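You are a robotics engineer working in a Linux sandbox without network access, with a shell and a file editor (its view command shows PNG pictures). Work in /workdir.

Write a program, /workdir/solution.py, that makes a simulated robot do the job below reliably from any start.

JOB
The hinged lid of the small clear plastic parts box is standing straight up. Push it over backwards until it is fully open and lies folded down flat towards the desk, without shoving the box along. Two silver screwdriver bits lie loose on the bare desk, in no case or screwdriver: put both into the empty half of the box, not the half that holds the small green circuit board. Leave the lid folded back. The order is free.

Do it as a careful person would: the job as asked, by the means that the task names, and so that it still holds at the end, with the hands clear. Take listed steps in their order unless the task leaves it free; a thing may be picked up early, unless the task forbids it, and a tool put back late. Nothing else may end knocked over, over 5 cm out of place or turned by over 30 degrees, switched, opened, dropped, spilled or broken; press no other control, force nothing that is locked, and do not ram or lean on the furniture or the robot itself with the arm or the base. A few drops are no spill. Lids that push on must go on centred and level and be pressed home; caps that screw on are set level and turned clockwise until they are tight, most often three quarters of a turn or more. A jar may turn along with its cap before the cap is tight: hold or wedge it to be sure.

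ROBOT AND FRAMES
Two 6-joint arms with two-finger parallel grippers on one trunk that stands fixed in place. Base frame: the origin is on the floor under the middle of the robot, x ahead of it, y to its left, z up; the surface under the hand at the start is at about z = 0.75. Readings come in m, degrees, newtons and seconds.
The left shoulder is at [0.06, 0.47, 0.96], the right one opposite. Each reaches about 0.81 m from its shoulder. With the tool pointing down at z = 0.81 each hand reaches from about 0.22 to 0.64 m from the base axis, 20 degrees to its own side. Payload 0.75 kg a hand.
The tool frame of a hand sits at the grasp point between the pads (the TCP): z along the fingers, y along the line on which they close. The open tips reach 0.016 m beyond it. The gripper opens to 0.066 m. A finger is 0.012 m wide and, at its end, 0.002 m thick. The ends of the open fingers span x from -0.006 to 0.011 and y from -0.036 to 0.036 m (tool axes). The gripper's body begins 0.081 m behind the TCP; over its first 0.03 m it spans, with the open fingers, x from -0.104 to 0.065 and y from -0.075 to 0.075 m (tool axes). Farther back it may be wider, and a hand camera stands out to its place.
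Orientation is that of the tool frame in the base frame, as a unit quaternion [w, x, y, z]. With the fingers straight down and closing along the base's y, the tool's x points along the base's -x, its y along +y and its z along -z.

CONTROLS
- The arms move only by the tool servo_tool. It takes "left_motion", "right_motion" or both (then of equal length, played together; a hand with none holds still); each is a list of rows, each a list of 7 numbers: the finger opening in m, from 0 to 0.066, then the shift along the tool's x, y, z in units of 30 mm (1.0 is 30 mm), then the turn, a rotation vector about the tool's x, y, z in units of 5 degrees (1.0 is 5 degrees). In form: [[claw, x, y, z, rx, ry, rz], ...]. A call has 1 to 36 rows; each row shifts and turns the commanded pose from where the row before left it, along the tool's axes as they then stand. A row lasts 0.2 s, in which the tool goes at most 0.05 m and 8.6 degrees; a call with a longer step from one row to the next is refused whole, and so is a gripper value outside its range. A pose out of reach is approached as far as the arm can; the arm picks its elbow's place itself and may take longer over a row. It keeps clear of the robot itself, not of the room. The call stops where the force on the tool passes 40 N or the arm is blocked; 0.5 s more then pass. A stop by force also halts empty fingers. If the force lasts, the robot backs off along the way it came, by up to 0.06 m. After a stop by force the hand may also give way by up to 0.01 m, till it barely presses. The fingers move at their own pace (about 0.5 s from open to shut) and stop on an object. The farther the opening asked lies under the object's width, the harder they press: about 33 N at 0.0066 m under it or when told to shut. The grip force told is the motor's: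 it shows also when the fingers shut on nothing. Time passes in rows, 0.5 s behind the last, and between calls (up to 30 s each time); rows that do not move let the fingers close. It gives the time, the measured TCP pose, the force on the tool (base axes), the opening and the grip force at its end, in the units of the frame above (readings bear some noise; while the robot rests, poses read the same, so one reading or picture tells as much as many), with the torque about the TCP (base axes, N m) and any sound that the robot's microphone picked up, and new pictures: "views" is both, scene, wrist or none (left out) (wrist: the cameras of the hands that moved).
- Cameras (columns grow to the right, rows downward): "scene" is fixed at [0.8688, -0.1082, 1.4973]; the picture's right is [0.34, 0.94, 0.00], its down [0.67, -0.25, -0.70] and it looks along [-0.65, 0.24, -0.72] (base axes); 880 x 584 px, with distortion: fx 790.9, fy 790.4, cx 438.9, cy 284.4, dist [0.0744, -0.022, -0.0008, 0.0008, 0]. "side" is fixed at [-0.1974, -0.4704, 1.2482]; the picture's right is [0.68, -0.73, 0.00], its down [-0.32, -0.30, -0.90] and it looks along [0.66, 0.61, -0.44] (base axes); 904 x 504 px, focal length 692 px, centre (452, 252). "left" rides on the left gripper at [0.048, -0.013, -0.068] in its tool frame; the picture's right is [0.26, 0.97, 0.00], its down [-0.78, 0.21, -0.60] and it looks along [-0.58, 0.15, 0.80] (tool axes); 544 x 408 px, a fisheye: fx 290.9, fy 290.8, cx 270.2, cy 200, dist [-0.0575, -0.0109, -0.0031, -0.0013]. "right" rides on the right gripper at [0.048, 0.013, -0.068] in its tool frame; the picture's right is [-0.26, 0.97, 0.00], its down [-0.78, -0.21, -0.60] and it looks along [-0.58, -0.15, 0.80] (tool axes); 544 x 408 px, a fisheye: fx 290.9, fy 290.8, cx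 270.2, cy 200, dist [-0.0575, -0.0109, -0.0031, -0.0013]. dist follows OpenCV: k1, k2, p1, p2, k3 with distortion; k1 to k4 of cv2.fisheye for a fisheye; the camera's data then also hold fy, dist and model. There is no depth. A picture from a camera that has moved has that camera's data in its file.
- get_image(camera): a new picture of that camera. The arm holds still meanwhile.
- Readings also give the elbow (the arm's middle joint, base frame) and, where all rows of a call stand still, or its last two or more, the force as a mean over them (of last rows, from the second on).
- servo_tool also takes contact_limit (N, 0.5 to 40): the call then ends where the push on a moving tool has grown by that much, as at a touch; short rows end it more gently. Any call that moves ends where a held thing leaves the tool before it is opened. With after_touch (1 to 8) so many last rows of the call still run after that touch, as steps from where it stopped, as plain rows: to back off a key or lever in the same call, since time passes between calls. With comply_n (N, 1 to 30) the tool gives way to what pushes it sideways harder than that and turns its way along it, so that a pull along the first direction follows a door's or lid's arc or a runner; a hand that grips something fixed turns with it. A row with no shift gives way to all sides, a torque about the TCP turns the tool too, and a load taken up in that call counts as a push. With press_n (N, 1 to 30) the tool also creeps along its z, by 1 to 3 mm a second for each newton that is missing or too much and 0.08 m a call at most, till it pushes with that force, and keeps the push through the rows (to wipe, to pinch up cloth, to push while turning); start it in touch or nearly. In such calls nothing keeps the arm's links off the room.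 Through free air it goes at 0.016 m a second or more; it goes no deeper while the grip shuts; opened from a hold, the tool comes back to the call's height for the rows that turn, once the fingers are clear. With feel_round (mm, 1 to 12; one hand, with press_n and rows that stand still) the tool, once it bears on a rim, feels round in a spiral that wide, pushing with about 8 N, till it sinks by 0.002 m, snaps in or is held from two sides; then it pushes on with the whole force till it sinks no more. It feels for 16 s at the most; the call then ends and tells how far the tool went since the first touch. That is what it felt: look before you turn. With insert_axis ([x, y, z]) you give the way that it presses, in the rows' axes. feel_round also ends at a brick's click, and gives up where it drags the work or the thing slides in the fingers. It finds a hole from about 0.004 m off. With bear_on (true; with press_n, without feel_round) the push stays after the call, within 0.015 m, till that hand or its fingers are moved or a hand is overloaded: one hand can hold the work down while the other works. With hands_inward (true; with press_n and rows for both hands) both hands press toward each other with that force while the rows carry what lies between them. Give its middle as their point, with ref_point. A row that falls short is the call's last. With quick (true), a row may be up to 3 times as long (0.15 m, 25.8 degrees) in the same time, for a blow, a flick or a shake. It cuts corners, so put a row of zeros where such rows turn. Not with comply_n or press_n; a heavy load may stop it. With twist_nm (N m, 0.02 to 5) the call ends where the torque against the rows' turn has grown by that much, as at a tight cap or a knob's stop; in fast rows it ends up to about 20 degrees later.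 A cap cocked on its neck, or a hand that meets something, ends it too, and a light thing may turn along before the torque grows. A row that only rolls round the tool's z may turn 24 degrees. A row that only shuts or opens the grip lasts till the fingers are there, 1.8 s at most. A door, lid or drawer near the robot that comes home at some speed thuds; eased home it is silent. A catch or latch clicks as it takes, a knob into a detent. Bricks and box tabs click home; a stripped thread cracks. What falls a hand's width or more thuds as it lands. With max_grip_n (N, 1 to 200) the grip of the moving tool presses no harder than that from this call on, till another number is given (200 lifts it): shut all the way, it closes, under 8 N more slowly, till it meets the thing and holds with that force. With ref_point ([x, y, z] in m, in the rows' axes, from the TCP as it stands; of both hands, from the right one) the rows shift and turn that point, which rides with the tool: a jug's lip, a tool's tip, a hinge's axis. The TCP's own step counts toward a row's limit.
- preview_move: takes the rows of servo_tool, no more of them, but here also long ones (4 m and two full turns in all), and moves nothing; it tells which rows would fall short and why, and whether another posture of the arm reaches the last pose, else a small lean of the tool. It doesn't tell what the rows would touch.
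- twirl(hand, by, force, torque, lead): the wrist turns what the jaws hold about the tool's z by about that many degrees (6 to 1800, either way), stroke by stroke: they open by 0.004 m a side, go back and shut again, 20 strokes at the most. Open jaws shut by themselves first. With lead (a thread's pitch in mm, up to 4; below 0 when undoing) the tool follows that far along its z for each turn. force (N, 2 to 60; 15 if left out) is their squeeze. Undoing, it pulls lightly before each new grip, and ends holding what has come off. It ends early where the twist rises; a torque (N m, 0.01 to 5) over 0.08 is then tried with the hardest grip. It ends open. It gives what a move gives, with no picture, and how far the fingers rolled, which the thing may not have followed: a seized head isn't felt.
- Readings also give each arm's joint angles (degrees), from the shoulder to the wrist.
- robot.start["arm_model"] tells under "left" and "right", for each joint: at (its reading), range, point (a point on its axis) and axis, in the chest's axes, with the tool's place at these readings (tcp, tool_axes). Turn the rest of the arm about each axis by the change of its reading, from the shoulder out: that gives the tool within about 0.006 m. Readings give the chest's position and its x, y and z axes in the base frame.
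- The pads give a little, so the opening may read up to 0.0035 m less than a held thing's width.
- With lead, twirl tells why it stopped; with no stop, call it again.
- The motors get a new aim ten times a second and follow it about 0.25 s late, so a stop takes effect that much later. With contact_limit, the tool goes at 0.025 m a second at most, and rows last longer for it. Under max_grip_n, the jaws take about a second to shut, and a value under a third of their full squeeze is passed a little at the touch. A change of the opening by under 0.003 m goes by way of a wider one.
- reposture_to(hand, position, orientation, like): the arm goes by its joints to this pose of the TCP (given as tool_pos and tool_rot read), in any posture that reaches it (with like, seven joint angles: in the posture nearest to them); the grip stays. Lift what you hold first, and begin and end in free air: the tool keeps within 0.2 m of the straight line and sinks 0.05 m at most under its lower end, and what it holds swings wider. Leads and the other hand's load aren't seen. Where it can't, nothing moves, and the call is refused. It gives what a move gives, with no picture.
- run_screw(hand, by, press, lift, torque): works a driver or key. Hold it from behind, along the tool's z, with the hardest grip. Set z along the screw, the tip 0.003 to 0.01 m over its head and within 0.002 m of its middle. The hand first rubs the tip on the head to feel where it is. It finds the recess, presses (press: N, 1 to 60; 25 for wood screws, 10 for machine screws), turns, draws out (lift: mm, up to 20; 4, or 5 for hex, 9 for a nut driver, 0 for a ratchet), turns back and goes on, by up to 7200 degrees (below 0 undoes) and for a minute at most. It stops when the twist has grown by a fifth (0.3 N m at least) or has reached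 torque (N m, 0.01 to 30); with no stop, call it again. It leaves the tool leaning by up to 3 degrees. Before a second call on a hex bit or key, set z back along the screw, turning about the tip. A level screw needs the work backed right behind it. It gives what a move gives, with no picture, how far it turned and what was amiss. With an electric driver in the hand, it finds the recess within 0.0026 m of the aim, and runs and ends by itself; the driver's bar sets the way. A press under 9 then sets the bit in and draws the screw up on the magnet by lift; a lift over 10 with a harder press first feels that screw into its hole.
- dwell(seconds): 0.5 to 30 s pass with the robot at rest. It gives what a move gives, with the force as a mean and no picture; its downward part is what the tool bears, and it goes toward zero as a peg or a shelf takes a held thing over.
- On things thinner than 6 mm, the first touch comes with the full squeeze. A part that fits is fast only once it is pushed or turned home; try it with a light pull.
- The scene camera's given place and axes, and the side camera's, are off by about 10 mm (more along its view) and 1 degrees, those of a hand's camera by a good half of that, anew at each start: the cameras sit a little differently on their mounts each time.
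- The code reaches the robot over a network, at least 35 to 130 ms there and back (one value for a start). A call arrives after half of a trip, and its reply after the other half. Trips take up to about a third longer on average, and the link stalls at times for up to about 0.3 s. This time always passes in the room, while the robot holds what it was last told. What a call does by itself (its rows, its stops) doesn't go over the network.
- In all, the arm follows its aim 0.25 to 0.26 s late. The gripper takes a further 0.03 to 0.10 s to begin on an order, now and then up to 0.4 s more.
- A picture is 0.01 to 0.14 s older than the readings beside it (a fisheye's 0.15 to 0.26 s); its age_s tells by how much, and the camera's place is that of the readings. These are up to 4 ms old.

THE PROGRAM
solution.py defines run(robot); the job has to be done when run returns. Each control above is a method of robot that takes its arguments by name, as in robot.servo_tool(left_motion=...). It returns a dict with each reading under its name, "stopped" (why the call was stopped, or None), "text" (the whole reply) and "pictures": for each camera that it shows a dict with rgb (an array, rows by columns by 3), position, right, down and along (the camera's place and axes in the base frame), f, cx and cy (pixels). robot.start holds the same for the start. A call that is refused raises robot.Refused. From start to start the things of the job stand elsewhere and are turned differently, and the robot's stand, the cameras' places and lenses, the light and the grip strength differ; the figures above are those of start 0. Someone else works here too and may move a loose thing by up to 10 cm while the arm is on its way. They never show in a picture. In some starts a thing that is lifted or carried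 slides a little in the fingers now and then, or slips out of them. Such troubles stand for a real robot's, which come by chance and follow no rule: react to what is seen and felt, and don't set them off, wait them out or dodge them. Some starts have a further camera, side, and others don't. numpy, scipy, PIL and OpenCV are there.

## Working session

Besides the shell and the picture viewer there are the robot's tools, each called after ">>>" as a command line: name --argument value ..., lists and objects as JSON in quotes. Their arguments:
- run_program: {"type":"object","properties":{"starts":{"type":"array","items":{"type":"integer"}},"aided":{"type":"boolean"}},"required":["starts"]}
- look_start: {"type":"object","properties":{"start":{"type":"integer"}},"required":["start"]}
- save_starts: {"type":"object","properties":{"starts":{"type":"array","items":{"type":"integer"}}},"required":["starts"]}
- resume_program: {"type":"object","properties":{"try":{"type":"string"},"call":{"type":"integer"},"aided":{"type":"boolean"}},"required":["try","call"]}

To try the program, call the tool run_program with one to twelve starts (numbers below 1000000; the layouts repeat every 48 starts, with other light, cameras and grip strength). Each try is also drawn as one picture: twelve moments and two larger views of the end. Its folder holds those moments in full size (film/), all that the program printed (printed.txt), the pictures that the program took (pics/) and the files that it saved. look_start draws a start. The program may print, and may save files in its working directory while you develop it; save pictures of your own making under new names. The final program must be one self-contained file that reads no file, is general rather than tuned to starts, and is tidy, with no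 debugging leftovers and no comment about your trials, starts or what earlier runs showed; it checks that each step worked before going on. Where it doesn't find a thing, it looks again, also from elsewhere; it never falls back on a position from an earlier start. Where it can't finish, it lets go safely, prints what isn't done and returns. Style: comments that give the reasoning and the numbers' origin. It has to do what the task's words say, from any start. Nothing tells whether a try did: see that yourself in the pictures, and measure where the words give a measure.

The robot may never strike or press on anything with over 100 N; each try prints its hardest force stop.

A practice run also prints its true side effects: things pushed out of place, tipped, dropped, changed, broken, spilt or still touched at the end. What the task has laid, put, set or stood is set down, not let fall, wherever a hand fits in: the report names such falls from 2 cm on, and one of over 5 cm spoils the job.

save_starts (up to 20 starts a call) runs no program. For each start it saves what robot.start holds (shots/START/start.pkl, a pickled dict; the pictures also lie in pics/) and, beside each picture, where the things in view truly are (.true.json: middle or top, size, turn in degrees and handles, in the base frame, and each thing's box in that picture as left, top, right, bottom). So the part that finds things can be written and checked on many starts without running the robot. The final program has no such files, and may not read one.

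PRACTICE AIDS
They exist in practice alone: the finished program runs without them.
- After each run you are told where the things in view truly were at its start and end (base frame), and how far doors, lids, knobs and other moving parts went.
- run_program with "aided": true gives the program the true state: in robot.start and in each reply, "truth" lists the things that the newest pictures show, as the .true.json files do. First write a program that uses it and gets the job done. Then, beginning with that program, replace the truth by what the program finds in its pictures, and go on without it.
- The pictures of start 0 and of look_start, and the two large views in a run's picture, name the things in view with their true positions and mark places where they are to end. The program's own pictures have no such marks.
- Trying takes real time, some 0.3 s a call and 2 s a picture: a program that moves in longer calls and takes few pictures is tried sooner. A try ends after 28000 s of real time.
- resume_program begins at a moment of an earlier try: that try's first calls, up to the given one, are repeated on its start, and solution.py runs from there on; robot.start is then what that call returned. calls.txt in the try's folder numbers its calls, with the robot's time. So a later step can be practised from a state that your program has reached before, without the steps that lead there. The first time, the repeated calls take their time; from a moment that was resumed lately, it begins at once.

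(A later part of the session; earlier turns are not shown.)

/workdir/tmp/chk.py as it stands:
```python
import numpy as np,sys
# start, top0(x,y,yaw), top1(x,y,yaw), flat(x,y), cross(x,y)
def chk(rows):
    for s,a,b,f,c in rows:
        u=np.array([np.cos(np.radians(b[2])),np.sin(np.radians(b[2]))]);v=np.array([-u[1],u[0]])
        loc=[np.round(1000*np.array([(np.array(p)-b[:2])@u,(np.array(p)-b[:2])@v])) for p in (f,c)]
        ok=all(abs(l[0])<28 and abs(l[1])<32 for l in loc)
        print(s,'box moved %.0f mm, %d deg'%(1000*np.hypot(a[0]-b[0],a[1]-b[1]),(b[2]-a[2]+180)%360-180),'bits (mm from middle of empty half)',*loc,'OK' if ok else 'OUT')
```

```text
truly, parts that move: clear parts box lid turns from 0 (shut) to 170 (open) degrees: 94.8 at the start, 94.8 to 170 on the way, 170 at the end; tool roll pocket flap turns from 150 (shut) to 0 (open) degrees: -0 at the start, -0 to -0 on the way, -0 at the end; front right second propeller blade turns from 0 (shut) to 360 (open) degrees: -0 at the start, -0 to -0 on the way, -0 at the end; rear right second propeller blade turns from 0 (shut) to 360 (open) degrees: -0 at the start, -0 to -0 on the way, -0 at the end; soldering station power button slides from 0 (shut) to 2 (open) mm: -0 at the start, -0 to -0 on the way, -0 at the end; rear right first propeller blade turns from 0 (shut) to 360 (open) degrees: 0 at the start, 0 to 0 on the way, 0 at the end; rear right motor turns from 0 (shut) to 360 (open) degrees: 0 at the start, 0 to 0 on the way, 0 at the end; rear right drone arm turns from 0 (shut) to 100 (open) degrees: 0 at the start, 0 to 0 on the way, 0 at the end
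Done: the lid lies flat and both bits are in the box.

start 1468: the program ran to its end; ended at 197 s after 141 calls; force stops 0; side effects: none; picture: runs/027_start1468/film.png
truly, at the start (base frame, m): clear parts box lid middle [0.285, -0.057, 0.811], turned to 95.0 degrees (shut 0.0, open 170.0); 1.8 mm flat bit middle [0.299, -0.227, 0.752], turned -60.0 degrees; clear parts box top [0.32, -0.095, 0.752], turned 7.0 degrees; 1.8 mm cross bit middle [0.506, 0.204, 0.752], turned 174.0 degrees; front right second propeller blade middle [0.396, 0.182, 0.821], turned to -0.0 degrees (shut 0.0, open 360.0); temperature dial middle [0.403, -0.33, 0.775], turned to -0.0 degrees (shut -60.0, open 60.0); soldering iron middle [0.528, -0.273, 0.787], turned -90.0 degrees; soldering station middle [0.335, -0.35, 0.796], turned 90.0 degrees; front right motor middle [0.388, 0.212, 0.815], turned to 0.0 degrees (shut 0.0, open 360.0); soldering iron stand middle [0.521, -0.272, 0.777], turned -90.0 degrees; front right first propeller blade middle [0.413, 0.22, 0.821], turned to -0.0 degrees (shut 0.0, open 360.0); soldering station power button middle [0.394, -0.381, 0.783], slid to -0.0 (shut 0.0, open 0.002); rear right second propeller blade middle [0.263, 0.164, 0.8], turned to -0.0 degrees (shut 0.0, open 360.0); rear right first propeller blade middle [0.289, 0.198, 0.8], turned to 0.0 degrees (shut 0.0, open 360.0); pry tool middle [0.361, 0.112, 0.771], turned -90.0 degrees; soldering iron lead middle [0.548, -0.239, 0.755]
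truly, at the end (base frame, m): clear parts box lid middle [0.285, -0.022, 0.78], turned to 170.0 degrees (shut 0.0, open 170.0); 1.8 mm flat bit middle [0.314, -0.083, 0.754], turned 6.0 degrees; clear parts box top [0.323, -0.094, 0.752], turned 6.0 degrees; 1.8 mm cross bit middle [0.338, -0.113, 0.754], turned 10.0 degrees; front left second propeller blade middle [0.359, 0.359, 0.821], turned to 0.0 degrees (shut 0.0, open 360.0); front left first propeller blade middle [0.36, 0.369, 0.819], turned to 0.0 degrees (shut 0.0, open 360.0); front left motor middle [0.371, 0.388, 0.814], turned to -0.0 degrees (shut 0.0, open 360.0); front left drone arm middle [0.367, 0.374, 0.8], turned to 0.0 degrees (shut 0.0, open 100.0); soldering station middle [0.335, -0.35, 0.796], turned 90.0 degrees; rear left first propeller blade middle [0.253, 0.352, 0.799], turned to 0.0 degrees (shut 0.0, open 360.0); chipped propeller blade middle [0.233, 0.348, 0.8], turned to -0.0 degrees (shut 0.0, open 360.0); rear left motor middle [0.242, 0.377, 0.793], turned to 0.0 degrees (shut 0.0, open 360.0); camera drone middle [0.337, 0.294, 0.789], turned -87.0 degrees; rear left drone arm middle [0.257, 0.359, 0.784], turned to 0.0 degrees (shut 0.0, open 100.0); soldering station power button middle [0.394, -0.381, 0.783], slid to -0.0 (shut 0.0, open 0.002); drone camera middle [0.401, 0.304, 0.791], turned to 0.0 degrees (shut 0.0, open -85.0)
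truly, parts that move: clear parts box lid turns from 0 (shut) to 170 (open) degrees: 95 at the start, 95 to 170 on the way, 170 at the end; front right second propeller blade turns from 0 (shut) to 360 (open) degrees: -0 at the start, -0 to -0 on the way, -0 at the end; temperature dial turns from -60 (shut) to 60 (open) degrees: -0 at the start, -0 to -0 on the way, -0 at the end; front right motor turns from 0 (shut) to 360 (open) degrees: 0 at the start, 0 to 0 on the way, 0 at the end; front right first propeller blade turns from 0 (shut) to 360 (open) degrees: -0 at the start, -0 to -0 on the way, -0 at the end; soldering station power button slides from 0 (shut) to 2 (open) mm: -0 at the start, -0 to -0 on the way, -0 at the end; rear right second propeller blade turns from 0 (shut) to 360 (open) degrees: -0 at the start, -0 to -0 on the way, -0 at the end; rear right first propeller blade turns from 0 (shut) to 360 (open) degrees: 0 at the start, 0 to 0 on the way, 0 at the end
Done: the lid lies flat and both bits are in the box.

start 1313: the program ran to its end; ended at 248 s after 155 calls; force stops 0; side effects: none; picture: runs/027_start1313/film.png
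truly, at the start (base frame, m): clear parts box lid middle [0.341, -0.008, 0.811], turned to 95.1 degrees (shut 0.0, open 170.0); 1.8 mm flat bit middle [0.399, -0.127, 0.752], turned -60.0 degrees; clear parts box top [0.374, 0.031, 0.752], turned 105.0 degrees; 1.8 mm cross bit middle [0.606, 0.304, 0.752], turned 174.0 degrees; rear right second propeller blade middle [0.363, 0.264, 0.8], turned to -0.0 degrees (shut 0.0, open 360.0); rear right first propeller blade middle [0.389, 0.298, 0.8], turned to 0.0 degrees (shut 0.0, open 360.0); rear right motor middle [0.362, 0.297, 0.794], turned to 0.0 degrees (shut 0.0, open 360.0); front right second propeller blade middle [0.496, 0.282, 0.821], turned to -0.0 degrees (shut 0.0, open 360.0); rear right drone arm middle [0.373, 0.319, 0.785], turned to 0.0 degrees (shut 0.0, open 100.0); battery door middle [0.391, 0.257, 0.76], turned to -0.0 degrees (shut 75.0, open 0.0); pry tool middle [0.461, 0.212, 0.771], turned -90.0 degrees; front right motor middle [0.488, 0.312, 0.815], turned to 0.0 degrees (shut 0.0, open 360.0); tool roll pocket flap middle [0.427, 0.141, 0.758], turned to -0.0 degrees (shut 150.0, open 0.0); front right first propeller blade middle [0.513, 0.32, 0.821], turned to -0.0 degrees (shut 0.0, open 360.0); drone top cover middle [0.46, 0.263, 0.766], turned 97.0 degrees; front right drone arm middle [0.482, 0.326, 0.801], turned to 0.0 degrees (shut 0.0, open 100.0)
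truly, at the end (base frame, m): clear parts box lid middle [0.309, -0.022, 0.78], turned to 170.0 degrees (shut 0.0, open 170.0); 1.8 mm flat bit middle [0.366, 0.039, 0.754], turned -76.0 degrees; clear parts box top [0.375, 0.025, 0.752], turned 104.0 degrees; 1.8 mm cross bit middle [0.373, 0.023, 0.754], turned 107.0 degrees; rear right motor middle [0.362, 0.297, 0.794], turned to 0.0 degrees (shut 0.0, open 360.0); rear right first propeller blade middle [0.389, 0.298, 0.8], turned to 0.0 degrees (shut 0.0, open 360.0); chipped propeller blade middle [0.333, 0.448, 0.8], turned to -0.0 degrees (shut 0.0, open 360.0); rear left first propeller blade middle [0.352, 0.452, 0.799], turned to 0.0 degrees (shut 0.0, open 360.0); rear right drone arm middle [0.373, 0.319, 0.785], turned to 0.0 degrees (shut 0.0, open 100.0); rear right second propeller blade middle [0.363, 0.264, 0.8], turned to -0.0 degrees (shut 0.0, open 360.0); soldering station plug middle [0.472, -0.46, 0.835], turned -180.0 degrees; 4 mm nut driver bit middle [0.348, 0.372, 0.767], turned -89.0 degrees; 3.2 mm nut driver bit middle [0.348, 0.363, 0.767], turned -89.0 degrees; 4.5 mm nut driver bit middle [0.35, 0.39, 0.767], turned -89.0 degrees; 3.5 mm nut driver bit middle [0.35, 0.381, 0.767], turned -89.0 degrees; 5.5 mm nut driver bit middle [0.351, 0.398, 0.767], turned -89.0 degrees
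truly, parts that move: clear parts box lid turns from 0 (shut) to 170 (open) degrees: 95.1 at the start, 95.1 to 170 on the way, 170 at the end; rear right second propeller blade turns from 0 (shut) to 360 (open) degrees: -0 at the start, -0 to -0 on the way, -0 at the end; rear right first propeller blade turns from 0 (shut) to 360 (open) degrees: 0 at the start, 0 to 0 on the way, 0 at the end; rear right motor turns from 0 (shut) to 360 (open) degrees: 0 at the start, 0 to 0 on the way, 0 at the end; front right second propeller blade turns from 0 (shut) to 360 (open) degrees: -0 at the start, -0 to -0 on the way, -0 at the end; rear right drone arm turns from 0 (shut) to 100 (open) degrees: 0 at the start, 0 to 0 on the way, 0 at the end; battery door turns from 75 (shut) to 0 (open) degrees: -0 at the start, -0 to -0 on the way, -0 at the end; front right motor turns from 0 (shut) to 360 (open) degrees: 0 at the start, 0 to 0 on the way, 0 at the end
Done: the lid lies flat and both bits are in the box.

start 1843: the program ran to its end; ended at 495 s after 341 calls; force stops 0; side effects: none; picture: runs/027_start1843/film.png
truly, at the start (base frame, m): clear parts box lid middle [0.336, -0.013, 0.811], turned to 94.8 degrees (shut 0.0, open 170.0); 1.8 mm flat bit middle [0.299, -0.177, 0.752], turned -60.0 degrees; clear parts box top [0.358, -0.059, 0.752], turned -10.0 degrees; 1.8 mm cross bit middle [0.506, 0.254, 0.752], turned 174.0 degrees; front right second propeller blade middle [0.396, 0.232, 0.821], turned to -0.0 degrees (shut 0.0, open 360.0); front right motor middle [0.388, 0.262, 0.815], turned to 0.0 degrees (shut 0.0, open 360.0); front right first propeller blade middle [0.413, 0.27, 0.821], turned to -0.0 degrees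 (shut 0.0, open 360.0); front right drone arm middle [0.382, 0.276, 0.801], turned to 0.0 degrees (shut 0.0, open 100.0); rear right first propeller blade middle [0.289, 0.248, 0.8], turned to 0.0 degrees (shut 0.0, open 360.0); rear right second propeller blade middle [0.263, 0.214, 0.8], turned to -0.0 degrees (shut 0.0, open 360.0); screw of the rear right first propeller blade middle [0.262, 0.248, 0.801], turned -90.0 degrees; rear right motor middle [0.262, 0.247, 0.794], turned to 0.0 degrees (shut 0.0, open 360.0); pry tool middle [0.361, 0.162, 0.771], turned -90.0 degrees; rear right drone arm middle [0.273, 0.269, 0.785], turned to 0.0 degrees (shut 0.0, open 100.0); drone top cover middle [0.361, 0.213, 0.766], turned 97.0 degrees; drone power button middle [0.324, 0.32, 0.786], slid to -0.0 (shut 0.0, open 0.001)
truly, at the end (base frame, m): clear parts box lid middle [0.346, 0.018, 0.78], turned to 170.0 degrees (shut 0.0, open 170.0); 1.8 mm flat bit middle [0.388, -0.062, 0.754], turned -2.0 degrees; clear parts box top [0.361, -0.062, 0.752], turned -11.0 degrees; 1.8 mm cross bit middle [0.355, -0.052, 0.754], turned 174.0 degrees; front left second propeller blade middle [0.359, 0.409, 0.821], turned to 0.0 degrees (shut 0.0, open 360.0); front left first propeller blade middle [0.36, 0.419, 0.819], turned to 0.0 degrees (shut 0.0, open 360.0); front left motor middle [0.371, 0.438, 0.814], turned to -0.0 degrees (shut 0.0, open 360.0); soldering station middle [0.335, -0.3, 0.796], turned 90.0 degrees; front left drone arm middle [0.367, 0.424, 0.8], turned to 0.0 degrees (shut 0.0, open 100.0); camera drone middle [0.337, 0.344, 0.789], turned -87.0 degrees; rear left first propeller blade middle [0.253, 0.402, 0.799], turned to 0.0 degrees (shut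 0.0, open 360.0); front right first propeller blade middle [0.413, 0.27, 0.821], turned to -0.0 degrees (shut 0.0, open 360.0); front right motor middle [0.388, 0.262, 0.815], turned to 0.0 degrees (shut 0.0, open 360.0); soldering station plug middle [0.372, -0.51, 0.835], turned 180.0 degrees; drone camera middle [0.401, 0.354, 0.791], turned to 0.0 degrees (shut 0.0, open -85.0); soldering station power button middle [0.395, -0.331, 0.783], slid to -0.0 (shut 0.0, open 0.002)
truly, parts that move: clear parts box lid turns from 0 (shut) to 170 (open) degrees: 94.8 at the start, 94.8 to 170 on the way, 170 at the end; front right second propeller blade turns from 0 (shut) to 360 (open) degrees: -0 at the start, -0 to -0 on the way, -0 at the end; front right motor turns from 0 (shut) to 360 (open) degrees: 0 at the start, 0 to 0 on the way, 0 at the end; front right first propeller blade turns from 0 (shut) to 360 (open) degrees: -0 at the start, -0 to -0 on the way, -0 at the end; front right drone arm turns from 0 (shut) to 100 (open) degrees: 0 at the start, 0 to 0 on the way, 0 at the end; rear right first propeller blade turns from 0 (shut) to 360 (open) degrees: 0 at the start, 0 to 0 on the way, 0 at the end; rear right second propeller blade turns from 0 (shut) to 360 (open) degrees: -0 at the start, -0 to -0 on the way, -0 at the end; rear right motor turns from 0 (shut) to 360 (open) degrees: 0 at the start, 0 to 0 on the way, 0 at the end
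Done: the lid lies flat and both bits are in the box.

start 1358: the program ran to its end; ended at 193 s after 134 calls; force stops 0; side effects: none; picture: runs/027_start1358/film.png
truly, at the start (base frame, m): clear parts box lid middle [0.386, -0.039, 0.811], turned to 95.0 degrees (shut 0.0, open 170.0); 1.8 mm flat bit middle [0.399, -0.177, 0.752], turned -60.0 degrees; clear parts box top [0.43, -0.066, 0.752], turned 22.0 degrees; 1.8 mm cross bit middle [0.606, 0.254, 0.752], turned 174.0 degrees; rear right second propeller blade middle [0.363, 0.214, 0.8], turned to -0.0 degrees (shut 0.0, open 360.0); soldering station middle [0.435, -0.3, 0.796], turned 90.0 degrees; rear right first propeller blade middle [0.389, 0.248, 0.8], turned to 0.0 degrees (shut 0.0, open 360.0); rear right motor middle [0.362, 0.247, 0.794], turned to 0.0 degrees (shut 0.0, open 360.0); spare motor board middle [0.372, -0.088, 0.755], turned 113.0 degrees; clear parts box middle [0.402, -0.077, 0.761], turned 22.0 degrees; rear right drone arm middle [0.373, 0.269, 0.785], turned to 0.0 degrees (shut 0.0, open 100.0); front right second propeller blade middle [0.496, 0.232, 0.821], turned to -0.0 degrees (shut 0.0, open 360.0); battery door middle [0.391, 0.207, 0.76], turned to -0.0 degrees (shut 75.0, open 0.0); tool roll pocket flap middle [0.427, 0.091, 0.758], turned to -0.0 degrees (shut 150.0, open 0.0); temperature dial middle [0.503, -0.28, 0.775], turned to -0.0 degrees (shut -60.0, open 60.0); pry tool middle [0.461, 0.162, 0.771], turned -90.0 degrees
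truly, at the end (base frame, m): clear parts box lid middle [0.373, -0.007, 0.78], turned to 169.9 degrees (shut 0.0, open 170.0); 1.8 mm flat bit middle [0.427, -0.063, 0.754], turned 24.0 degrees; clear parts box top [0.43, -0.066, 0.752], turned 22.0 degrees; 1.8 mm cross bit middle [0.444, -0.071, 0.754], turned 20.0 degrees; chipped propeller blade middle [0.333, 0.398, 0.8], turned to -0.0 degrees (shut 0.0, open 360.0); rear left first propeller blade middle [0.353, 0.402, 0.799], turned to 0.0 degrees (shut 0.0, open 360.0); rear left motor middle [0.342, 0.427, 0.793], turned to 0.0 degrees (shut 0.0, open 360.0); rear left drone arm middle [0.357, 0.409, 0.784], turned to 0.0 degrees (shut 0.0, open 100.0); front left second propeller blade middle [0.459, 0.409, 0.821], turned to 0.0 degrees (shut 0.0, open 360.0); 6 mm nut driver bit middle [0.35, 0.357, 0.767], turned -89.0 degrees; 5 mm nut driver bit middle [0.351, 0.366, 0.767], turned -89.0 degrees; 5.5 mm nut driver bit middle [0.351, 0.348, 0.767], turned -89.0 degrees; front left first propeller blade middle [0.46, 0.419, 0.819], turned to 0.0 degrees (shut 0.0, open 360.0); 4.5 mm nut driver bit middle [0.35, 0.34, 0.767], turned -89.0 degrees; 3.5 mm nut driver bit middle [0.35, 0.331, 0.767], turned -89.0 degrees; 4 mm nut driver bit middle [0.348, 0.322, 0.767], turned -89.0 degrees
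truly, parts that move: clear parts box lid turns from 0 (shut) to 170 (open) degrees: 95 at the start, 95 to 169.9 on the way, 169.9 at the end; rear right second propeller blade turns from 0 (shut) to 360 (open) degrees: -0 at the start, -0 to -0 on the way, -0 at the end; rear right first propeller blade turns from 0 (shut) to 360 (open) degrees: 0 at the start, 0 to 0 on the way, 0 at the end; rear right motor turns from 0 (shut) to 360 (open) degrees: 0 at the start, 0 to 0 on the way, 0 at the end; rear right drone arm turns from 0 (shut) to 100 (open) degrees: 0 at the start, 0 to 0 on the way, 0 at the end; front right second propeller blade turns from 0 (shut) to 360 (open) degrees: -0 at the start, -0 to -0 on the way, -0 at the end; battery door turns from 75 (shut) to 0 (open) degrees: -0 at the start, -0 to -0 on the way, -0 at the end; tool roll pocket flap turns from 150 (shut) to 0 (open) degrees: -0 at the start, -0 to -0 on the way, -0 at the end
Done: the lid lies flat and both bits are in the box.

start 916: the program ran to its end; ended at 315 s after 231 calls; force stops 0; side effects: none; picture: runs/027_start916/film.png
truly, at the start (base frame, m): clear parts box lid middle [0.265, -0.135, 0.811], turned to 95.1 degrees (shut 0.0, open 170.0); 1.8 mm flat bit middle [0.299, -0.227, 0.752], turned -60.0 degrees; clear parts box top [0.27, -0.084, 0.752], turned 139.0 degrees; 1.8 mm cross bit middle [0.506, 0.204, 0.752], turned 174.0 degrees; soldering station middle [0.335, -0.35, 0.796], turned 90.0 degrees; soldering station power button middle [0.394, -0.381, 0.783], slid to -0.0 (shut 0.0, open 0.002); temperature dial middle [0.403, -0.33, 0.775], turned to -0.0 degrees (shut -60.0, open 60.0); rear right second propeller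 blade middle [0.263, 0.164, 0.8], turned to -0.0 degrees (shut 0.0, open 360.0); tool roll pocket flap middle [0.327, 0.041, 0.758], turned to -0.0 degrees (shut 150.0, open 0.0); front right second propeller blade middle [0.396, 0.182, 0.821], turned to -0.0 degrees (shut 0.0, open 360.0); pry tool middle [0.361, 0.112, 0.771], turned -90.0 degrees; rear right first propeller blade middle [0.289, 0.198, 0.8], turned to 0.0 degrees (shut 0.0, open 360.0); rear right motor middle [0.262, 0.197, 0.794], turned to 0.0 degrees (shut 0.0, open 360.0); soldering station plug middle [0.372, -0.56, 0.835], turned 180.0 degrees; soldering station cord middle [0.353, -0.49, 0.762]; front right motor middle [0.388, 0.212, 0.815], turned to 0.0 degrees (shut 0.0, open 360.0)
truly, at the end (base frame, m): clear parts box lid middle [0.243, -0.16, 0.78], turned to 170.0 degrees (shut 0.0, open 170.0); 1.8 mm flat bit middle [0.251, -0.087, 0.754], turned -40.0 degrees; clear parts box top [0.271, -0.083, 0.752], turned 139.0 degrees; 1.8 mm cross bit middle [0.27, -0.091, 0.754], turned 140.0 degrees; front left second propeller blade middle [0.359, 0.359, 0.821], turned to 0.0 degrees (shut 0.0, open 360.0); front left first propeller blade middle [0.36, 0.369, 0.819], turned to 0.0 degrees (shut 0.0, open 360.0); front left motor middle [0.371, 0.388, 0.814], turned to -0.0 degrees (shut 0.0, open 360.0); front left drone arm middle [0.367, 0.374, 0.8], turned to 0.0 degrees (shut 0.0, open 100.0); soldering station middle [0.335, -0.35, 0.796], turned 90.0 degrees; rear left first propeller blade middle [0.253, 0.352, 0.799], turned to 0.0 degrees (shut 0.0, open 360.0); chipped propeller blade middle [0.233, 0.348, 0.8], turned to -0.0 degrees (shut 0.0, open 360.0); camera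 drone middle [0.337, 0.294, 0.789], turned -87.0 degrees; rear left motor middle [0.242, 0.377, 0.793], turned to 0.0 degrees (shut 0.0, open 360.0); drone camera middle [0.401, 0.304, 0.791], turned to 0.0 degrees (shut 0.0, open -85.0); rear left drone arm middle [0.257, 0.359, 0.784], turned to 0.0 degrees (shut 0.0, open 100.0); soldering station power button middle [0.394, -0.381, 0.783], slid to -0.0 (shut 0.0, open 0.002)
truly, parts that move: clear parts box lid turns from 0 (shut) to 170 (open) degrees: 95.1 at the start, 65.2 to 170 on the way, 170 at the end; soldering station power button slides from 0 (shut) to 2 (open) mm: -0 at the start, -0 to -0 on the way, -0 at the end; temperature dial turns from -60 (shut) to 60 (open) degrees: -0 at the start, -0 to -0 on the way, -0 at the end; rear right second propeller blade turns from 0 (shut) to 360 (open) degrees: -0 at the start, -0 to -0 on the way, -0 at the end; tool roll pocket flap turns from 150 (shut) to 0 (open) degrees: -0 at the start, -0 to -0 on the way, -0 at the end; front right second propeller blade turns from 0 (shut) to 360 (open) degrees: -0 at the start, -0 to -0 on the way, -0 at the end; rear right first propeller blade turns from 0 (shut) to 360 (open) degrees: 0 at the start, 0 to 0 on the way, 0 at the end; rear right motor turns from 0 (shut) to 360 (open) degrees: 0 at the start, 0 to 0 on the way, 0 at the end
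Done: the lid lies flat and both bits are in the box.

start 1826: the program ran to its end; ended at 300 s after 209 calls; force stops 0; side effects: none; picture: runs/027_start1826/film.png
truly, at the start (base frame, m): clear parts box lid middle [0.348, -0.087, 0.811], turned to 94.8 degrees (shut 0.0, open 170.0); 1.8 mm flat bit middle [0.299, -0.177, 0.752], turned -60.0 degrees; clear parts box top [0.304, -0.06, 0.752], turned -158.0 degrees; 1.8 mm cross bit middle [0.506, 0.254, 0.752], turned 174.0 degrees; front right second propeller blade middle [0.396, 0.232, 0.821], turned to -0.0 degrees (shut 0.0, open 360.0); pry tool middle [0.361, 0.162, 0.771], turned -90.0 degrees; tool roll pocket flap middle [0.327, 0.091, 0.758], turned to -0.0 degrees (shut 150.0, open 0.0); rear right second propeller blade middle [0.263, 0.214, 0.8], turned to -0.0 degrees (shut 0.0, open 360.0); small bit case middle [0.408, 0.12, 0.757], turned -61.0 degrees; 3.2 mm hex bit middle [0.443, 0.104, 0.765], turned -61.0 degrees; 2.7 mm hex bit middle [0.439, 0.132, 0.765], turned -61.0 degrees; 3.1 mm star bit middle [0.442, 0.126, 0.765], turned -61.0 degrees; 3.2 mm star bit middle [0.445, 0.12, 0.765], turned -61.0 degrees; 3.7 mm flat bit middle [0.449, 0.114, 0.765], turned -61.0 degrees; front right motor middle [0.388, 0.262, 0.815], turned to 0.0 degrees (shut 0.0, open 360.0); 3.9 mm flat bit middle [0.452, 0.109, 0.765], turned -61.0 degrees
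truly, at the end (base frame, m): clear parts box lid middle [0.362, -0.119, 0.78], turned to 170.0 degrees (shut 0.0, open 170.0); 1.8 mm flat bit middle [0.311, -0.055, 0.754], turned 23.0 degrees; clear parts box top [0.305, -0.061, 0.752], turned -157.0 degrees; 1.8 mm cross bit middle [0.3, -0.077, 0.754], turned 24.0 degrees; front left second propeller blade middle [0.359, 0.409, 0.821], turned to 0.0 degrees (shut 0.0, open 360.0); front left first propeller blade middle [0.36, 0.419, 0.819], turned to 0.0 degrees (shut 0.0, open 360.0); front left motor middle [0.371, 0.438, 0.814], turned to -0.0 degrees (shut 0.0, open 360.0); soldering station middle [0.335, -0.3, 0.796], turned 90.0 degrees; front left drone arm middle [0.367, 0.424, 0.8], turned to 0.0 degrees (shut 0.0, open 100.0); camera drone middle [0.337, 0.344, 0.789], turned -87.0 degrees; front right first propeller blade middle [0.413, 0.27, 0.821], turned to -0.0 degrees (shut 0.0, open 360.0); front right motor middle [0.388, 0.262, 0.815], turned to 0.0 degrees (shut 0.0, open 360.0); rear left first propeller blade middle [0.253, 0.402, 0.799], turned to 0.0 degrees (shut 0.0, open 360.0); drone camera middle [0.401, 0.354, 0.791], turned to 0.0 degrees (shut 0.0, open -85.0); soldering station plug middle [0.372, -0.51, 0.835], turned 180.0 degrees; front right drone arm middle [0.382, 0.276, 0.801], turned to 0.0 degrees (shut 0.0, open 100.0)
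truly, parts that move: clear parts box lid turns from 0 (shut) to 170 (open) degrees: 94.8 at the start, 64.8 to 170 on the way, 170 at the end; front right second propeller blade turns from 0 (shut) to 360 (open) degrees: -0 at the start, -0 to -0 on the way, -0 at the end; tool roll pocket flap turns from 150 (shut) to 0 (open) degrees: -0 at the start, -0 to -0 on the way, -0 at the end; rear right second propeller blade turns from 0 (shut) to 360 (open) degrees: -0 at the start, -0 to -0 on the way, -0 at the end; front right motor turns from 0 (shut) to 360 (open) degrees: 0 at the start, 0 to 0 on the way, 0 at the end; soldering station power button slides from 0 (shut) to 2 (open) mm: -0 at the start, -0 to -0 on the way, -0 at the end; rear right first propeller blade turns from 0 (shut) to 360 (open) degrees: 0 at the start, 0 to 0 on the way, 0 at the end; rear right motor turns from 0 (shut) to 360 (open) degrees: 0 at the start, 0 to 0 on the way, 0 at the end
Done: the lid lies flat and both bits are in the box.

start 1851: the program ran to its end; ended at 196 s after 135 calls; force stops 0; side effects: none; picture: runs/027_start1851/film.png
truly, at the start (base frame, m): clear parts box lid middle [0.392, 0.049, 0.811], turned to 94.8 degrees (shut 0.0, open 170.0); 1.8 mm flat bit middle [0.349, -0.127, 0.752], turned -60.0 degrees; clear parts box top [0.399, -0.002, 0.752], turned -28.0 degrees; 1.8 mm cross bit middle [0.556, 0.304, 0.752], turned 174.0 degrees; clear parts box middle [0.373, 0.012, 0.761], turned -28.0 degrees; spare motor board middle [0.346, 0.028, 0.755], turned 62.0 degrees; front right second propeller blade middle [0.446, 0.282, 0.821], turned to -0.0 degrees (shut 0.0, open 360.0); soldering station middle [0.385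, -0.25, 0.796], turned 90.0 degrees; front right motor middle [0.438, 0.312, 0.815], turned to 0.0 degrees (shut 0.0, open 360.0); front right first propeller blade middle [0.463, 0.32, 0.821], turned to -0.0 degrees (shut 0.0, open 360.0); tool roll pocket flap middle [0.377, 0.141, 0.758], turned to -0.0 degrees (shut 150.0, open 0.0); rear right first propeller blade middle [0.339, 0.298, 0.8], turned to 0.0 degrees (shut 0.0, open 360.0); temperature dial middle [0.453, -0.23, 0.775], turned to -0.0 degrees (shut -60.0, open 60.0); front right drone arm middle [0.432, 0.326, 0.801], turned to 0.0 degrees (shut 0.0, open 100.0); rear right second propeller blade middle [0.313, 0.264, 0.8], turned to -0.0 degrees (shut 0.0, open 360.0); rear right motor middle [0.312, 0.297, 0.794], turned to 0.0 degrees (shut 0.0, open 360.0)
truly, at the end (base frame, m): clear parts box lid middle [0.411, 0.079, 0.78], turned to 170.0 degrees (shut 0.0, open 170.0); 1.8 mm flat bit middle [0.389, 0.001, 0.754], turned -28.0 degrees; clear parts box top [0.402, -0.002, 0.752], turned -28.0 degrees; 1.8 mm cross bit middle [0.416, 0.002, 0.754], turned 153.0 degrees; soldering station plug middle [0.422, -0.46, 0.835], turned -180.0 degrees; rear right first propeller blade middle [0.339, 0.298, 0.8], turned to 0.0 degrees (shut 0.0, open 360.0); front left second propeller blade middle [0.409, 0.46, 0.821], turned to 0.0 degrees (shut 0.0, open 360.0); rear right motor middle [0.312, 0.297, 0.794], turned to 0.0 degrees (shut 0.0, open 360.0); front right motor middle [0.438, 0.312, 0.815], turned to 0.0 degrees (shut 0.0, open 360.0); camera drone middle [0.387, 0.395, 0.789], turned -87.0 degrees; rear right drone arm middle [0.323, 0.319, 0.785], turned to 0.0 degrees (shut 0.0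, open 100.0); rear left first propeller blade middle [0.302, 0.452, 0.799], turned to 0.0 degrees (shut 0.0, open 360.0); front left first propeller blade middle [0.41, 0.469, 0.819], turned to 0.0 degrees (shut 0.0, open 360.0); chipped propeller blade middle [0.283, 0.448, 0.8], turned to -0.0 degrees (shut 0.0, open 360.0); front right drone arm middle [0.432, 0.326, 0.801], turned to 0.0 degrees (shut 0.0, open 100.0); front right first propeller blade middle [0.463, 0.32, 0.821], turned to -0.0 degrees (shut 0.0, open 360.0)
truly, parts that move: clear parts box lid turns from 0 (shut) to 170 (open) degrees: 94.8 at the start, 94.8 to 170 on the way, 170 at the end; front right second propeller blade turns from 0 (shut) to 360 (open) degrees: -0 at the start, -0 to -0 on the way, -0 at the end; front right motor turns from 0 (shut) to 360 (open) degrees: 0 at the start, 0 to 0 on the way, 0 at the end; front right first propeller blade turns from 0 (shut) to 360 (open) degrees: -0 at the start, -0 to -0 on the way, -0 at the end; tool roll pocket flap turns from 150 (shut) to 0 (open) degrees: -0 at the start, -0 to -0 on the way, -0 at the end; rear right first propeller blade turns from 0 (shut) to 360 (open) degrees: 0 at the start, 0 to 0 on the way, 0 at the end; temperature dial turns from -60 (shut) to 60 (open) degrees: -0 at the start, -0 to -0 on the way, -0 at the end; front right drone arm turns from 0 (shut) to 100 (open) degrees: 0 at the start, 0 to 0 on the way, 0 at the end
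Done: the lid lies flat and both bits are in the box.

start 924: the program ran to its end; ended at 220 s after 150 calls; force stops 0; side effects: none; picture: runs/027_start924/film.png
truly, at the start (base frame, m): clear parts box lid middle [0.426, 0.015, 0.811], turned to 94.8 degrees (shut 0.0, open 170.0); 1.8 mm flat bit middle [0.349, -0.127, 0.752], turned -60.0 degrees; clear parts box top [0.401, -0.029, 0.752], turned -65.0 degrees; 1.8 mm cross bit middle [0.556, 0.304, 0.752], turned 174.0 degrees; rear right second propeller blade middle [0.313, 0.264, 0.8], turned to -0.0 degrees (shut 0.0, open 360.0); soldering station middle [0.385, -0.25, 0.796], turned 90.0 degrees; tool roll pocket flap middle [0.377, 0.141, 0.758], turned to -0.0 degrees (shut 150.0, open 0.0); rear right first propeller blade middle [0.339, 0.298, 0.8], turned to 0.0 degrees (shut 0.0, open 360.0); front right second propeller blade middle [0.446, 0.282, 0.821], turned to -0.0 degrees (shut 0.0, open 360.0); pry tool middle [0.411, 0.212, 0.771], turned -90.0 degrees; rear right motor middle [0.312, 0.297, 0.794], turned to 0.0 degrees (shut 0.0, open 360.0); battery door middle [0.341, 0.257, 0.76], turned to -0.0 degrees (shut 75.0, open 0.0); spare motor board middle [0.377, 0.026, 0.755], turned 25.0 degrees; front right motor middle [0.438, 0.312, 0.815], turned to 0.0 degrees (shut 0.0, open 360.0); small bit case middle [0.458, 0.17, 0.757], turned -61.0 degrees; temperature dial middle [0.453, -0.23, 0.775], turned to -0.0 degrees (shut -60.0, open 60.0)
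truly, at the end (base frame, m): clear parts box lid middle [0.457, 0.032, 0.78], turned to 170.0 degrees (shut 0.0, open 170.0); 1.8 mm flat bit middle [0.404, -0.02, 0.754], turned -64.0 degrees; clear parts box top [0.401, -0.027, 0.752], turned -65.0 degrees; 1.8 mm cross bit middle [0.414, -0.041, 0.754], turned 119.0 degrees; rear right first propeller blade middle [0.339, 0.298, 0.8], turned to 0.0 degrees (shut 0.0, open 360.0); soldering station plug middle [0.422, -0.46, 0.835], turned 180.0 degrees; rear right motor middle [0.312, 0.297, 0.794], turned to 0.0 degrees (shut 0.0, open 360.0); rear right drone arm middle [0.323, 0.319, 0.785], turned to 0.0 degrees (shut 0.0, open 100.0); front right motor middle [0.438, 0.312, 0.815], turned to 0.0 degrees (shut 0.0, open 360.0); front left second propeller blade middle [0.409, 0.459, 0.821], turned to 0.0 degrees (shut 0.0, open 360.0); rear right second propeller blade middle [0.313, 0.264, 0.8], turned to -0.0 degrees (shut 0.0, open 360.0); camera drone middle [0.387, 0.394, 0.789], turned -87.0 degrees; rear left first propeller blade middle [0.303, 0.452, 0.799], turned to 0.0 degrees (shut 0.0, open 360.0); chipped propeller blade middle [0.283, 0.448, 0.8], turned to -0.0 degrees (shut 0.0, open 360.0); front right drone arm middle [0.432, 0.326, 0.801], turned to 0.0 degrees (shut 0.0, open 100.0); front right first propeller blade middle [0.463, 0.32, 0.821], turned to -0.0 degrees (shut 0.0, open 360.0)
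truly, parts that move: clear parts box lid turns from 0 (shut) to 170 (open) degrees: 94.8 at the start, 94.8 to 170 on the way, 170 at the end; rear right second propeller blade turns from 0 (shut) to 360 (open) degrees: -0 at the start, -0 to -0 on the way, -0 at the end; tool roll pocket flap turns from 150 (shut) to 0 (open) degrees: -0 at the start, -0 to -0 on the way, -0 at the end; rear right first propeller blade turns from 0 (shut) to 360 (open) degrees: 0 at the start, 0 to 0 on the way, 0 at the end; front right second propeller blade turns from 0 (shut) to 360 (open) degrees: -0 at the start, -0 to -0 on the way, -0 at the end; rear right motor turns from 0 (shut) to 360 (open) degrees: 0 at the start, 0 to 0 on the way, 0 at the end; battery door turns from 75 (shut) to 0 (open) degrees: -0 at the start, -0 to -0 on the way, -0 at the end; front right motor turns from 0 (shut) to 360 (open) degrees: 0 at the start, 0 to 0 on the way, 0 at the end
Done: the lid lies flat and both bits are in the box.

start 533: the program ran to its end; ended at 225 s after 156 calls; force stops 0; side effects: none; picture: runs/027_start533/film.png
truly, at the start (base frame, m): clear parts box lid middle [0.419, -0.082, 0.811], turned to 94.8 degrees (shut 0.0, open 170.0); 1.8 mm flat bit middle [0.349, -0.177, 0.752], turned -60.0 degrees; clear parts box top [0.388, -0.042, 0.752], turned -178.0 degrees; 1.8 mm cross bit middle [0.556, 0.254, 0.752], turned 174.0 degrees; soldering station middle [0.385, -0.3, 0.796], turned 90.0 degrees; soldering station power button middle [0.445, -0.331, 0.783], slid to -0.0 (shut 0.0, open 0.002); temperature dial middle [0.453, -0.28, 0.775], turned to -0.0 degrees (shut -60.0, open 60.0); rear right second propeller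 blade middle [0.313, 0.214, 0.8], turned to -0.0 degrees (shut 0.0, open 360.0); front right second propeller blade middle [0.446, 0.232, 0.821], turned to -0.0 degrees (shut 0.0, open 360.0); rear right first propeller blade middle [0.339, 0.248, 0.8], turned to 0.0 degrees (shut 0.0, open 360.0); tool roll pocket flap middle [0.377, 0.091, 0.758], turned to -0.0 degrees (shut 150.0, open 0.0); pry tool middle [0.411, 0.162, 0.771], turned -90.0 degrees; rear right motor middle [0.312, 0.247, 0.794], turned to 0.0 degrees (shut 0.0, open 360.0); soldering station plug middle [0.422, -0.51, 0.835], turned 180.0 degrees; front right motor middle [0.438, 0.262, 0.815], turned to 0.0 degrees (shut 0.0, open 360.0); soldering iron middle [0.578, -0.223, 0.787], turned -90.0 degrees
truly, at the end (base frame, m): clear parts box lid middle [0.424, -0.112, 0.78], turned to 170.0 degrees (shut 0.0, open 170.0); 1.8 mm flat bit middle [0.381, -0.04, 0.754], turned 5.0 degrees; clear parts box top [0.39, -0.038, 0.752], turned -177.0 degrees; 1.8 mm cross bit middle [0.397, -0.028, 0.754], turned -171.0 degrees; front left second propeller blade middle [0.409, 0.409, 0.821], turned to 0.0 degrees (shut 0.0, open 360.0); front left first propeller blade middle [0.41, 0.419, 0.819], turned to 0.0 degrees (shut 0.0, open 360.0); rear left first propeller blade middle [0.303, 0.402, 0.799], turned to 0.0 degrees (shut 0.0, open 360.0); chipped propeller blade middle [0.283, 0.398, 0.8], turned to -0.0 degrees (shut 0.0, open 360.0); soldering station middle [0.385, -0.3, 0.796], turned 90.0 degrees; front left motor middle [0.421, 0.438, 0.814], turned to -0.0 degrees (shut 0.0, open 360.0); camera drone middle [0.387, 0.344, 0.789], turned -87.0 degrees; rear left motor middle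 [0.292, 0.427, 0.793], turned to 0.0 degrees (shut 0.0, open 360.0); rear left drone arm middle [0.307, 0.409, 0.784], turned to 0.0 degrees (shut 0.0, open 100.0); front left drone arm middle [0.417, 0.424, 0.8], turned to 0.0 degrees (shut 0.0, open 100.0); 6 mm nut driver bit middle [0.3, 0.357, 0.767], turned -89.0 degrees; rear right first propeller blade middle [0.339, 0.248, 0.8], turned to 0.0 degrees (shut 0.0, open 360.0)
truly, parts that move: clear parts box lid turns from 0 (shut) to 170 (open) degrees: 94.8 at the start, 94.8 to 170 on the way, 170 at the end; soldering station power button slides from 0 (shut) to 2 (open) mm: -0 at the start, -0 to -0 on the way, -0 at the end; temperature dial turns from -60 (shut) to 60 (open) degrees: -0 at the start, -0 to -0 on the way, -0 at the end; rear right second propeller blade turns from 0 (shut) to 360 (open) degrees: -0 at the start, -0 to -0 on the way, -0 at the end; front right second propeller blade turns from 0 (shut) to 360 (open) degrees: -0 at the start, -0 to -0 on the way, -0 at the end; rear right first propeller blade turns from 0 (shut) to 360 (open) degrees: 0 at the start, 0 to 0 on the way, 0 at the end; tool roll pocket flap turns from 150 (shut) to 0 (open) degrees: -0 at the start, -0 to -0 on the way, -0 at the end; rear right motor turns from 0 (shut) to 360 (open) degrees: 0 at the start, 0 to 0 on the way, 0 at the end
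Done: the lid lies flat and both bits are in the box.
```

```bash
cd /workdir/tmp; python - <<'EOF'
from chk import *
chk([(1430,(.431,-.157,-7),(.427,-.156,-8),(.423,-.157),(.441,-.158)),
(618,(.438,.012,-20),(.438,.013,-17),(.446,.008),(.434,.014)),
(1321,(.415,-.058,-89),(.415,-.058,-89),(.41,-.054),(.415,-.07)),
(1468,(.32,-.095,7),(.323,-.094,6),(.314,-.083),(.338,-.113)),
(1313,(.374,.031,105),(.375,.025,104),(.366,.039),(.373,.023)),
(1843,(.358,-.059,-10),(.361,-.062,-11),(.388,-.062),(.355,-.052)),
(1358,(.43,-.066,22),(.43,-.066,22),(.427,-.063),(.444,-.071)),
(916,(.27,-.084,139),(.271,-.083,139),(.251,-.087),(.27,-.091)),
(1826,(.304,-.06,-158),(.305,-.061,-157),(.311,-.055),(.3,-.077)),
(1851,(.399,-.002,-28),(.402,-.002,-28),(.389,.001),(.416,.002)),
(924,(.401,-.029,-65),(.401,-.027,-65),(.404,-.02),(.414,-.041)),
(533,(.388,-.042,-178),(.39,-.038,-177),(.381,-.04),(.397,-.028))])
EOF
cat ../runs/027_start1843/printed.txt; grep -c . ../runs/027_start1843/calls.txt; sed -n 1,4p ../runs/027_start1843/calls.txt | cut -c1-200; ls ../runs/027_start1843/pics | grep png | awk -F_ '{printf "%s%s ",$1,substr($2,1,1)}'
```

```text
1430 box moved 4 mm, -1 deg bits (mm from middle of empty half) [-4. -2.] [14. -0.] OK
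618 box moved 1 mm, 3 deg bits (mm from middle of empty half) [ 9. -2.] [-4. -0.] OK
1321 box moved 0 mm, 0 deg bits (mm from middle of empty half) [-4. -5.] [12. -0.] OK
1468 box moved 3 mm, -1 deg bits (mm from middle of empty half) [-8. 12.] [ 13. -20.] OK
1313 box moved 6 mm, -1 deg bits (mm from middle of empty half) [16.  5.] [-1.  2.] OK
1843 box moved 4 mm, -1 deg bits (mm from middle of empty half) [27.  5.] [-8.  9.] OK
1358 box moved 0 mm, 0 deg bits (mm from middle of empty half) [-2.  4.] [ 11. -10.] OK
916 box moved 1 mm, 0 deg bits (mm from middle of empty half) [12. 16.] [-4.  7.] OK
1826 box moved 1 mm, 1 deg bits (mm from middle of empty half) [-8. -3.] [11. 13.] OK
1851 box moved 3 mm, 0 deg bits (mm from middle of empty half) [-13.  -3.] [10. 10.] OK
924 box moved 2 mm, 0 deg bits (mm from middle of empty half) [-5.  6.] [18.  6.] OK
533 box moved 4 mm, 1 deg bits (mm from middle of empty half) [9. 2.] [ -8. -10.] OK
Done: the lid lies flat and both bits are in the box.
341
1 3.0 s servo_tool
2 5.5 s servo_tool
3 5.6 s get_image
4 7.6 s servo_tool
000l 000r 000s 000s 004l 006l 008l 011l 013l 015l 018l 020l 024r 026r 029r 031r 033r 036r 038r 040r 043r 045r 048r 050r 052r 055r 057r 074r 076r 078r 082r 084r 087r 093r 101r 108r 121r 126l 130l 132l 134l 142l 151l 164l 169r 171r 173r 175r 178r 180r 182r 184r 186r 199r 201r 203r 205r 207r 210r 212r 225r 227r 229r 232r 234r 236r 238r 250r 252r 255r 257r 259r 261r 263r 276r 278r 281r 283r 285r 287r 289r 302r 304r 306r 308r 311r 313r 315r 329r 331r 333r 335r 337r 339r 341r 353r 355r 357r 360r 362r 364r 366r 377r 379r 381r 383r 
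```

View /workdir/runs/027_start1843/film.png

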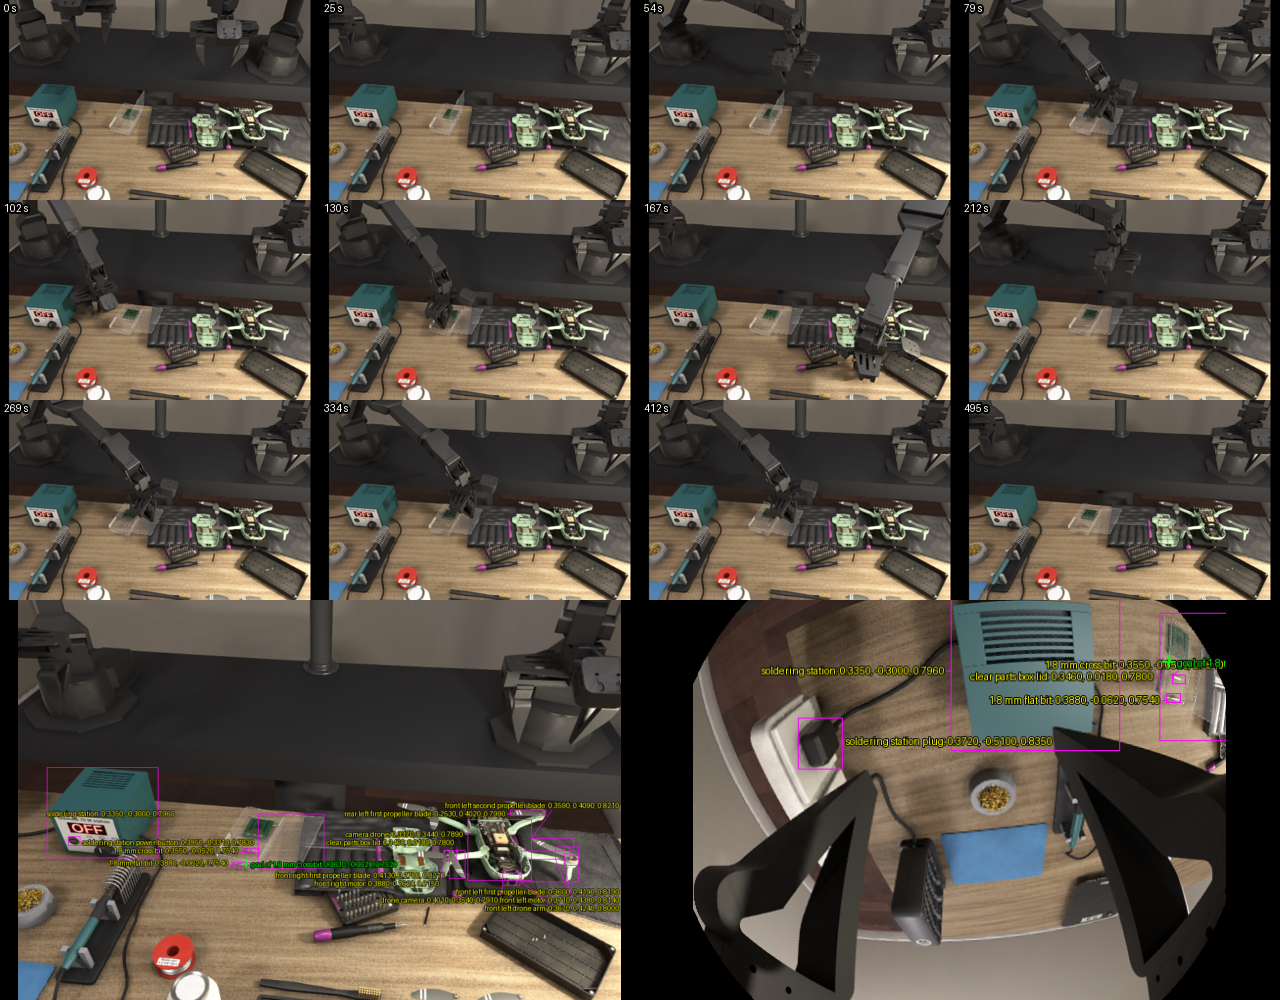

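```bash
cd /workdir
python build.py dev
```

```text
(no output)
```

>>> run_program --starts '[1843]' --aided true

```text
start 1843: the program ran to its end; ended at 199 s after 132 calls; force stops 0; side effects: none; picture: runs/028_start1843/film.png
truly, at the start (base frame, m): clear parts box lid middle [0.336, -0.013, 0.811], turned to 94.8 degrees (shut 0.0, open 170.0); 1.8 mm flat bit middle [0.299, -0.177, 0.752], turned -60.0 degrees; clear parts box top [0.358, -0.059, 0.752], turned -10.0 degrees; 1.8 mm cross bit middle [0.506, 0.254, 0.752], turned 174.0 degrees; front right second propeller blade middle [0.396, 0.232, 0.821], turned to -0.0 degrees (shut 0.0, open 360.0); front right motor middle [0.388, 0.262, 0.815], turned to 0.0 degrees (shut 0.0, open 360.0); front right first propeller blade middle [0.413, 0.27, 0.821], turned to -0.0 degrees (shut 0.0, open 360.0); front right drone arm middle [0.382, 0.276, 0.801], turned to 0.0 degrees (shut 0.0, open 100.0); rear right first propeller blade middle [0.289, 0.248, 0.8], turned to 0.0 degrees (shut 0.0, open 360.0); rear right second propeller blade middle [0.263, 0.214, 0.8], turned to -0.0 degrees (shut 0.0, open 360.0); screw of the rear right first propeller blade middle [0.262, 0.248, 0.801], turned -90.0 degrees; rear right motor middle [0.262, 0.247, 0.794], turned to 0.0 degrees (shut 0.0, open 360.0); pry tool middle [0.361, 0.162, 0.771], turned -90.0 degrees; rear right drone arm middle [0.273, 0.269, 0.785], turned to 0.0 degrees (shut 0.0, open 100.0); drone top cover middle [0.361, 0.213, 0.766], turned 97.0 degrees; drone power button middle [0.324, 0.32, 0.786], slid to -0.0 (shut 0.0, open 0.001)
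truly, at the end (base frame, m): clear parts box lid middle [0.34, 0.022, 0.78], turned to 170.0 degrees (shut 0.0, open 170.0); 1.8 mm flat bit middle [0.347, -0.066, 0.754], turned -9.0 degrees; clear parts box top [0.355, -0.058, 0.752], turned -11.0 degrees; 1.8 mm cross bit middle [0.371, -0.063, 0.754], turned -10.0 degrees; front left second propeller blade middle [0.359, 0.409, 0.821], turned to 0.0 degrees (shut 0.0, open 360.0); front left first propeller blade middle [0.36, 0.419, 0.819], turned to 0.0 degrees (shut 0.0, open 360.0); front left motor middle [0.371, 0.438, 0.814], turned to -0.0 degrees (shut 0.0, open 360.0); front left drone arm middle [0.367, 0.424, 0.8], turned to 0.0 degrees (shut 0.0, open 100.0); camera drone middle [0.337, 0.344, 0.789], turned -87.0 degrees; soldering station middle [0.335, -0.3, 0.796], turned 90.0 degrees; rear left first propeller blade middle [0.253, 0.402, 0.799], turned to 0.0 degrees (shut 0.0, open 360.0); front right first propeller blade middle [0.413, 0.27, 0.821], turned to -0.0 degrees (shut 0.0, open 360.0); front right motor middle [0.388, 0.262, 0.815], turned to 0.0 degrees (shut 0.0, open 360.0); drone camera middle [0.401, 0.354, 0.791], turned to 0.0 degrees (shut 0.0, open -85.0); front right drone arm middle [0.382, 0.276, 0.801], turned to 0.0 degrees (shut 0.0, open 100.0); chipped propeller blade middle [0.233, 0.398, 0.8], turned to -0.0 degrees (shut 0.0, open 360.0)
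truly, parts that move: clear parts box lid turns from 0 (shut) to 170 (open) degrees: 94.8 at the start, 94.8 to 170 on the way, 170 at the end; front right second propeller blade turns from 0 (shut) to 360 (open) degrees: -0 at the start, -0 to -0 on the way, -0 at the end; front right motor turns from 0 (shut) to 360 (open) degrees: 0 at the start, 0 to 0 on the way, 0 at the end; front right first propeller blade turns from 0 (shut) to 360 (open) degrees: -0 at the start, -0 to -0 on the way, -0 at the end; front right drone arm turns from 0 (shut) to 100 (open) degrees: 0 at the start, 0 to 0 on the way, 0 at the end; rear right first propeller blade turns from 0 (shut) to 360 (open) degrees: 0 at the start, 0 to 0 on the way, 0 at the end; rear right second propeller blade turns from 0 (shut) to 360 (open) degrees: -0 at the start, -0 to -0 on the way, -0 at the end; rear right motor turns from 0 (shut) to 360 (open) degrees: 0 at the start, 0 to 0 on the way, 0 at the end
Done: the lid lies flat and both bits are in the box.
```

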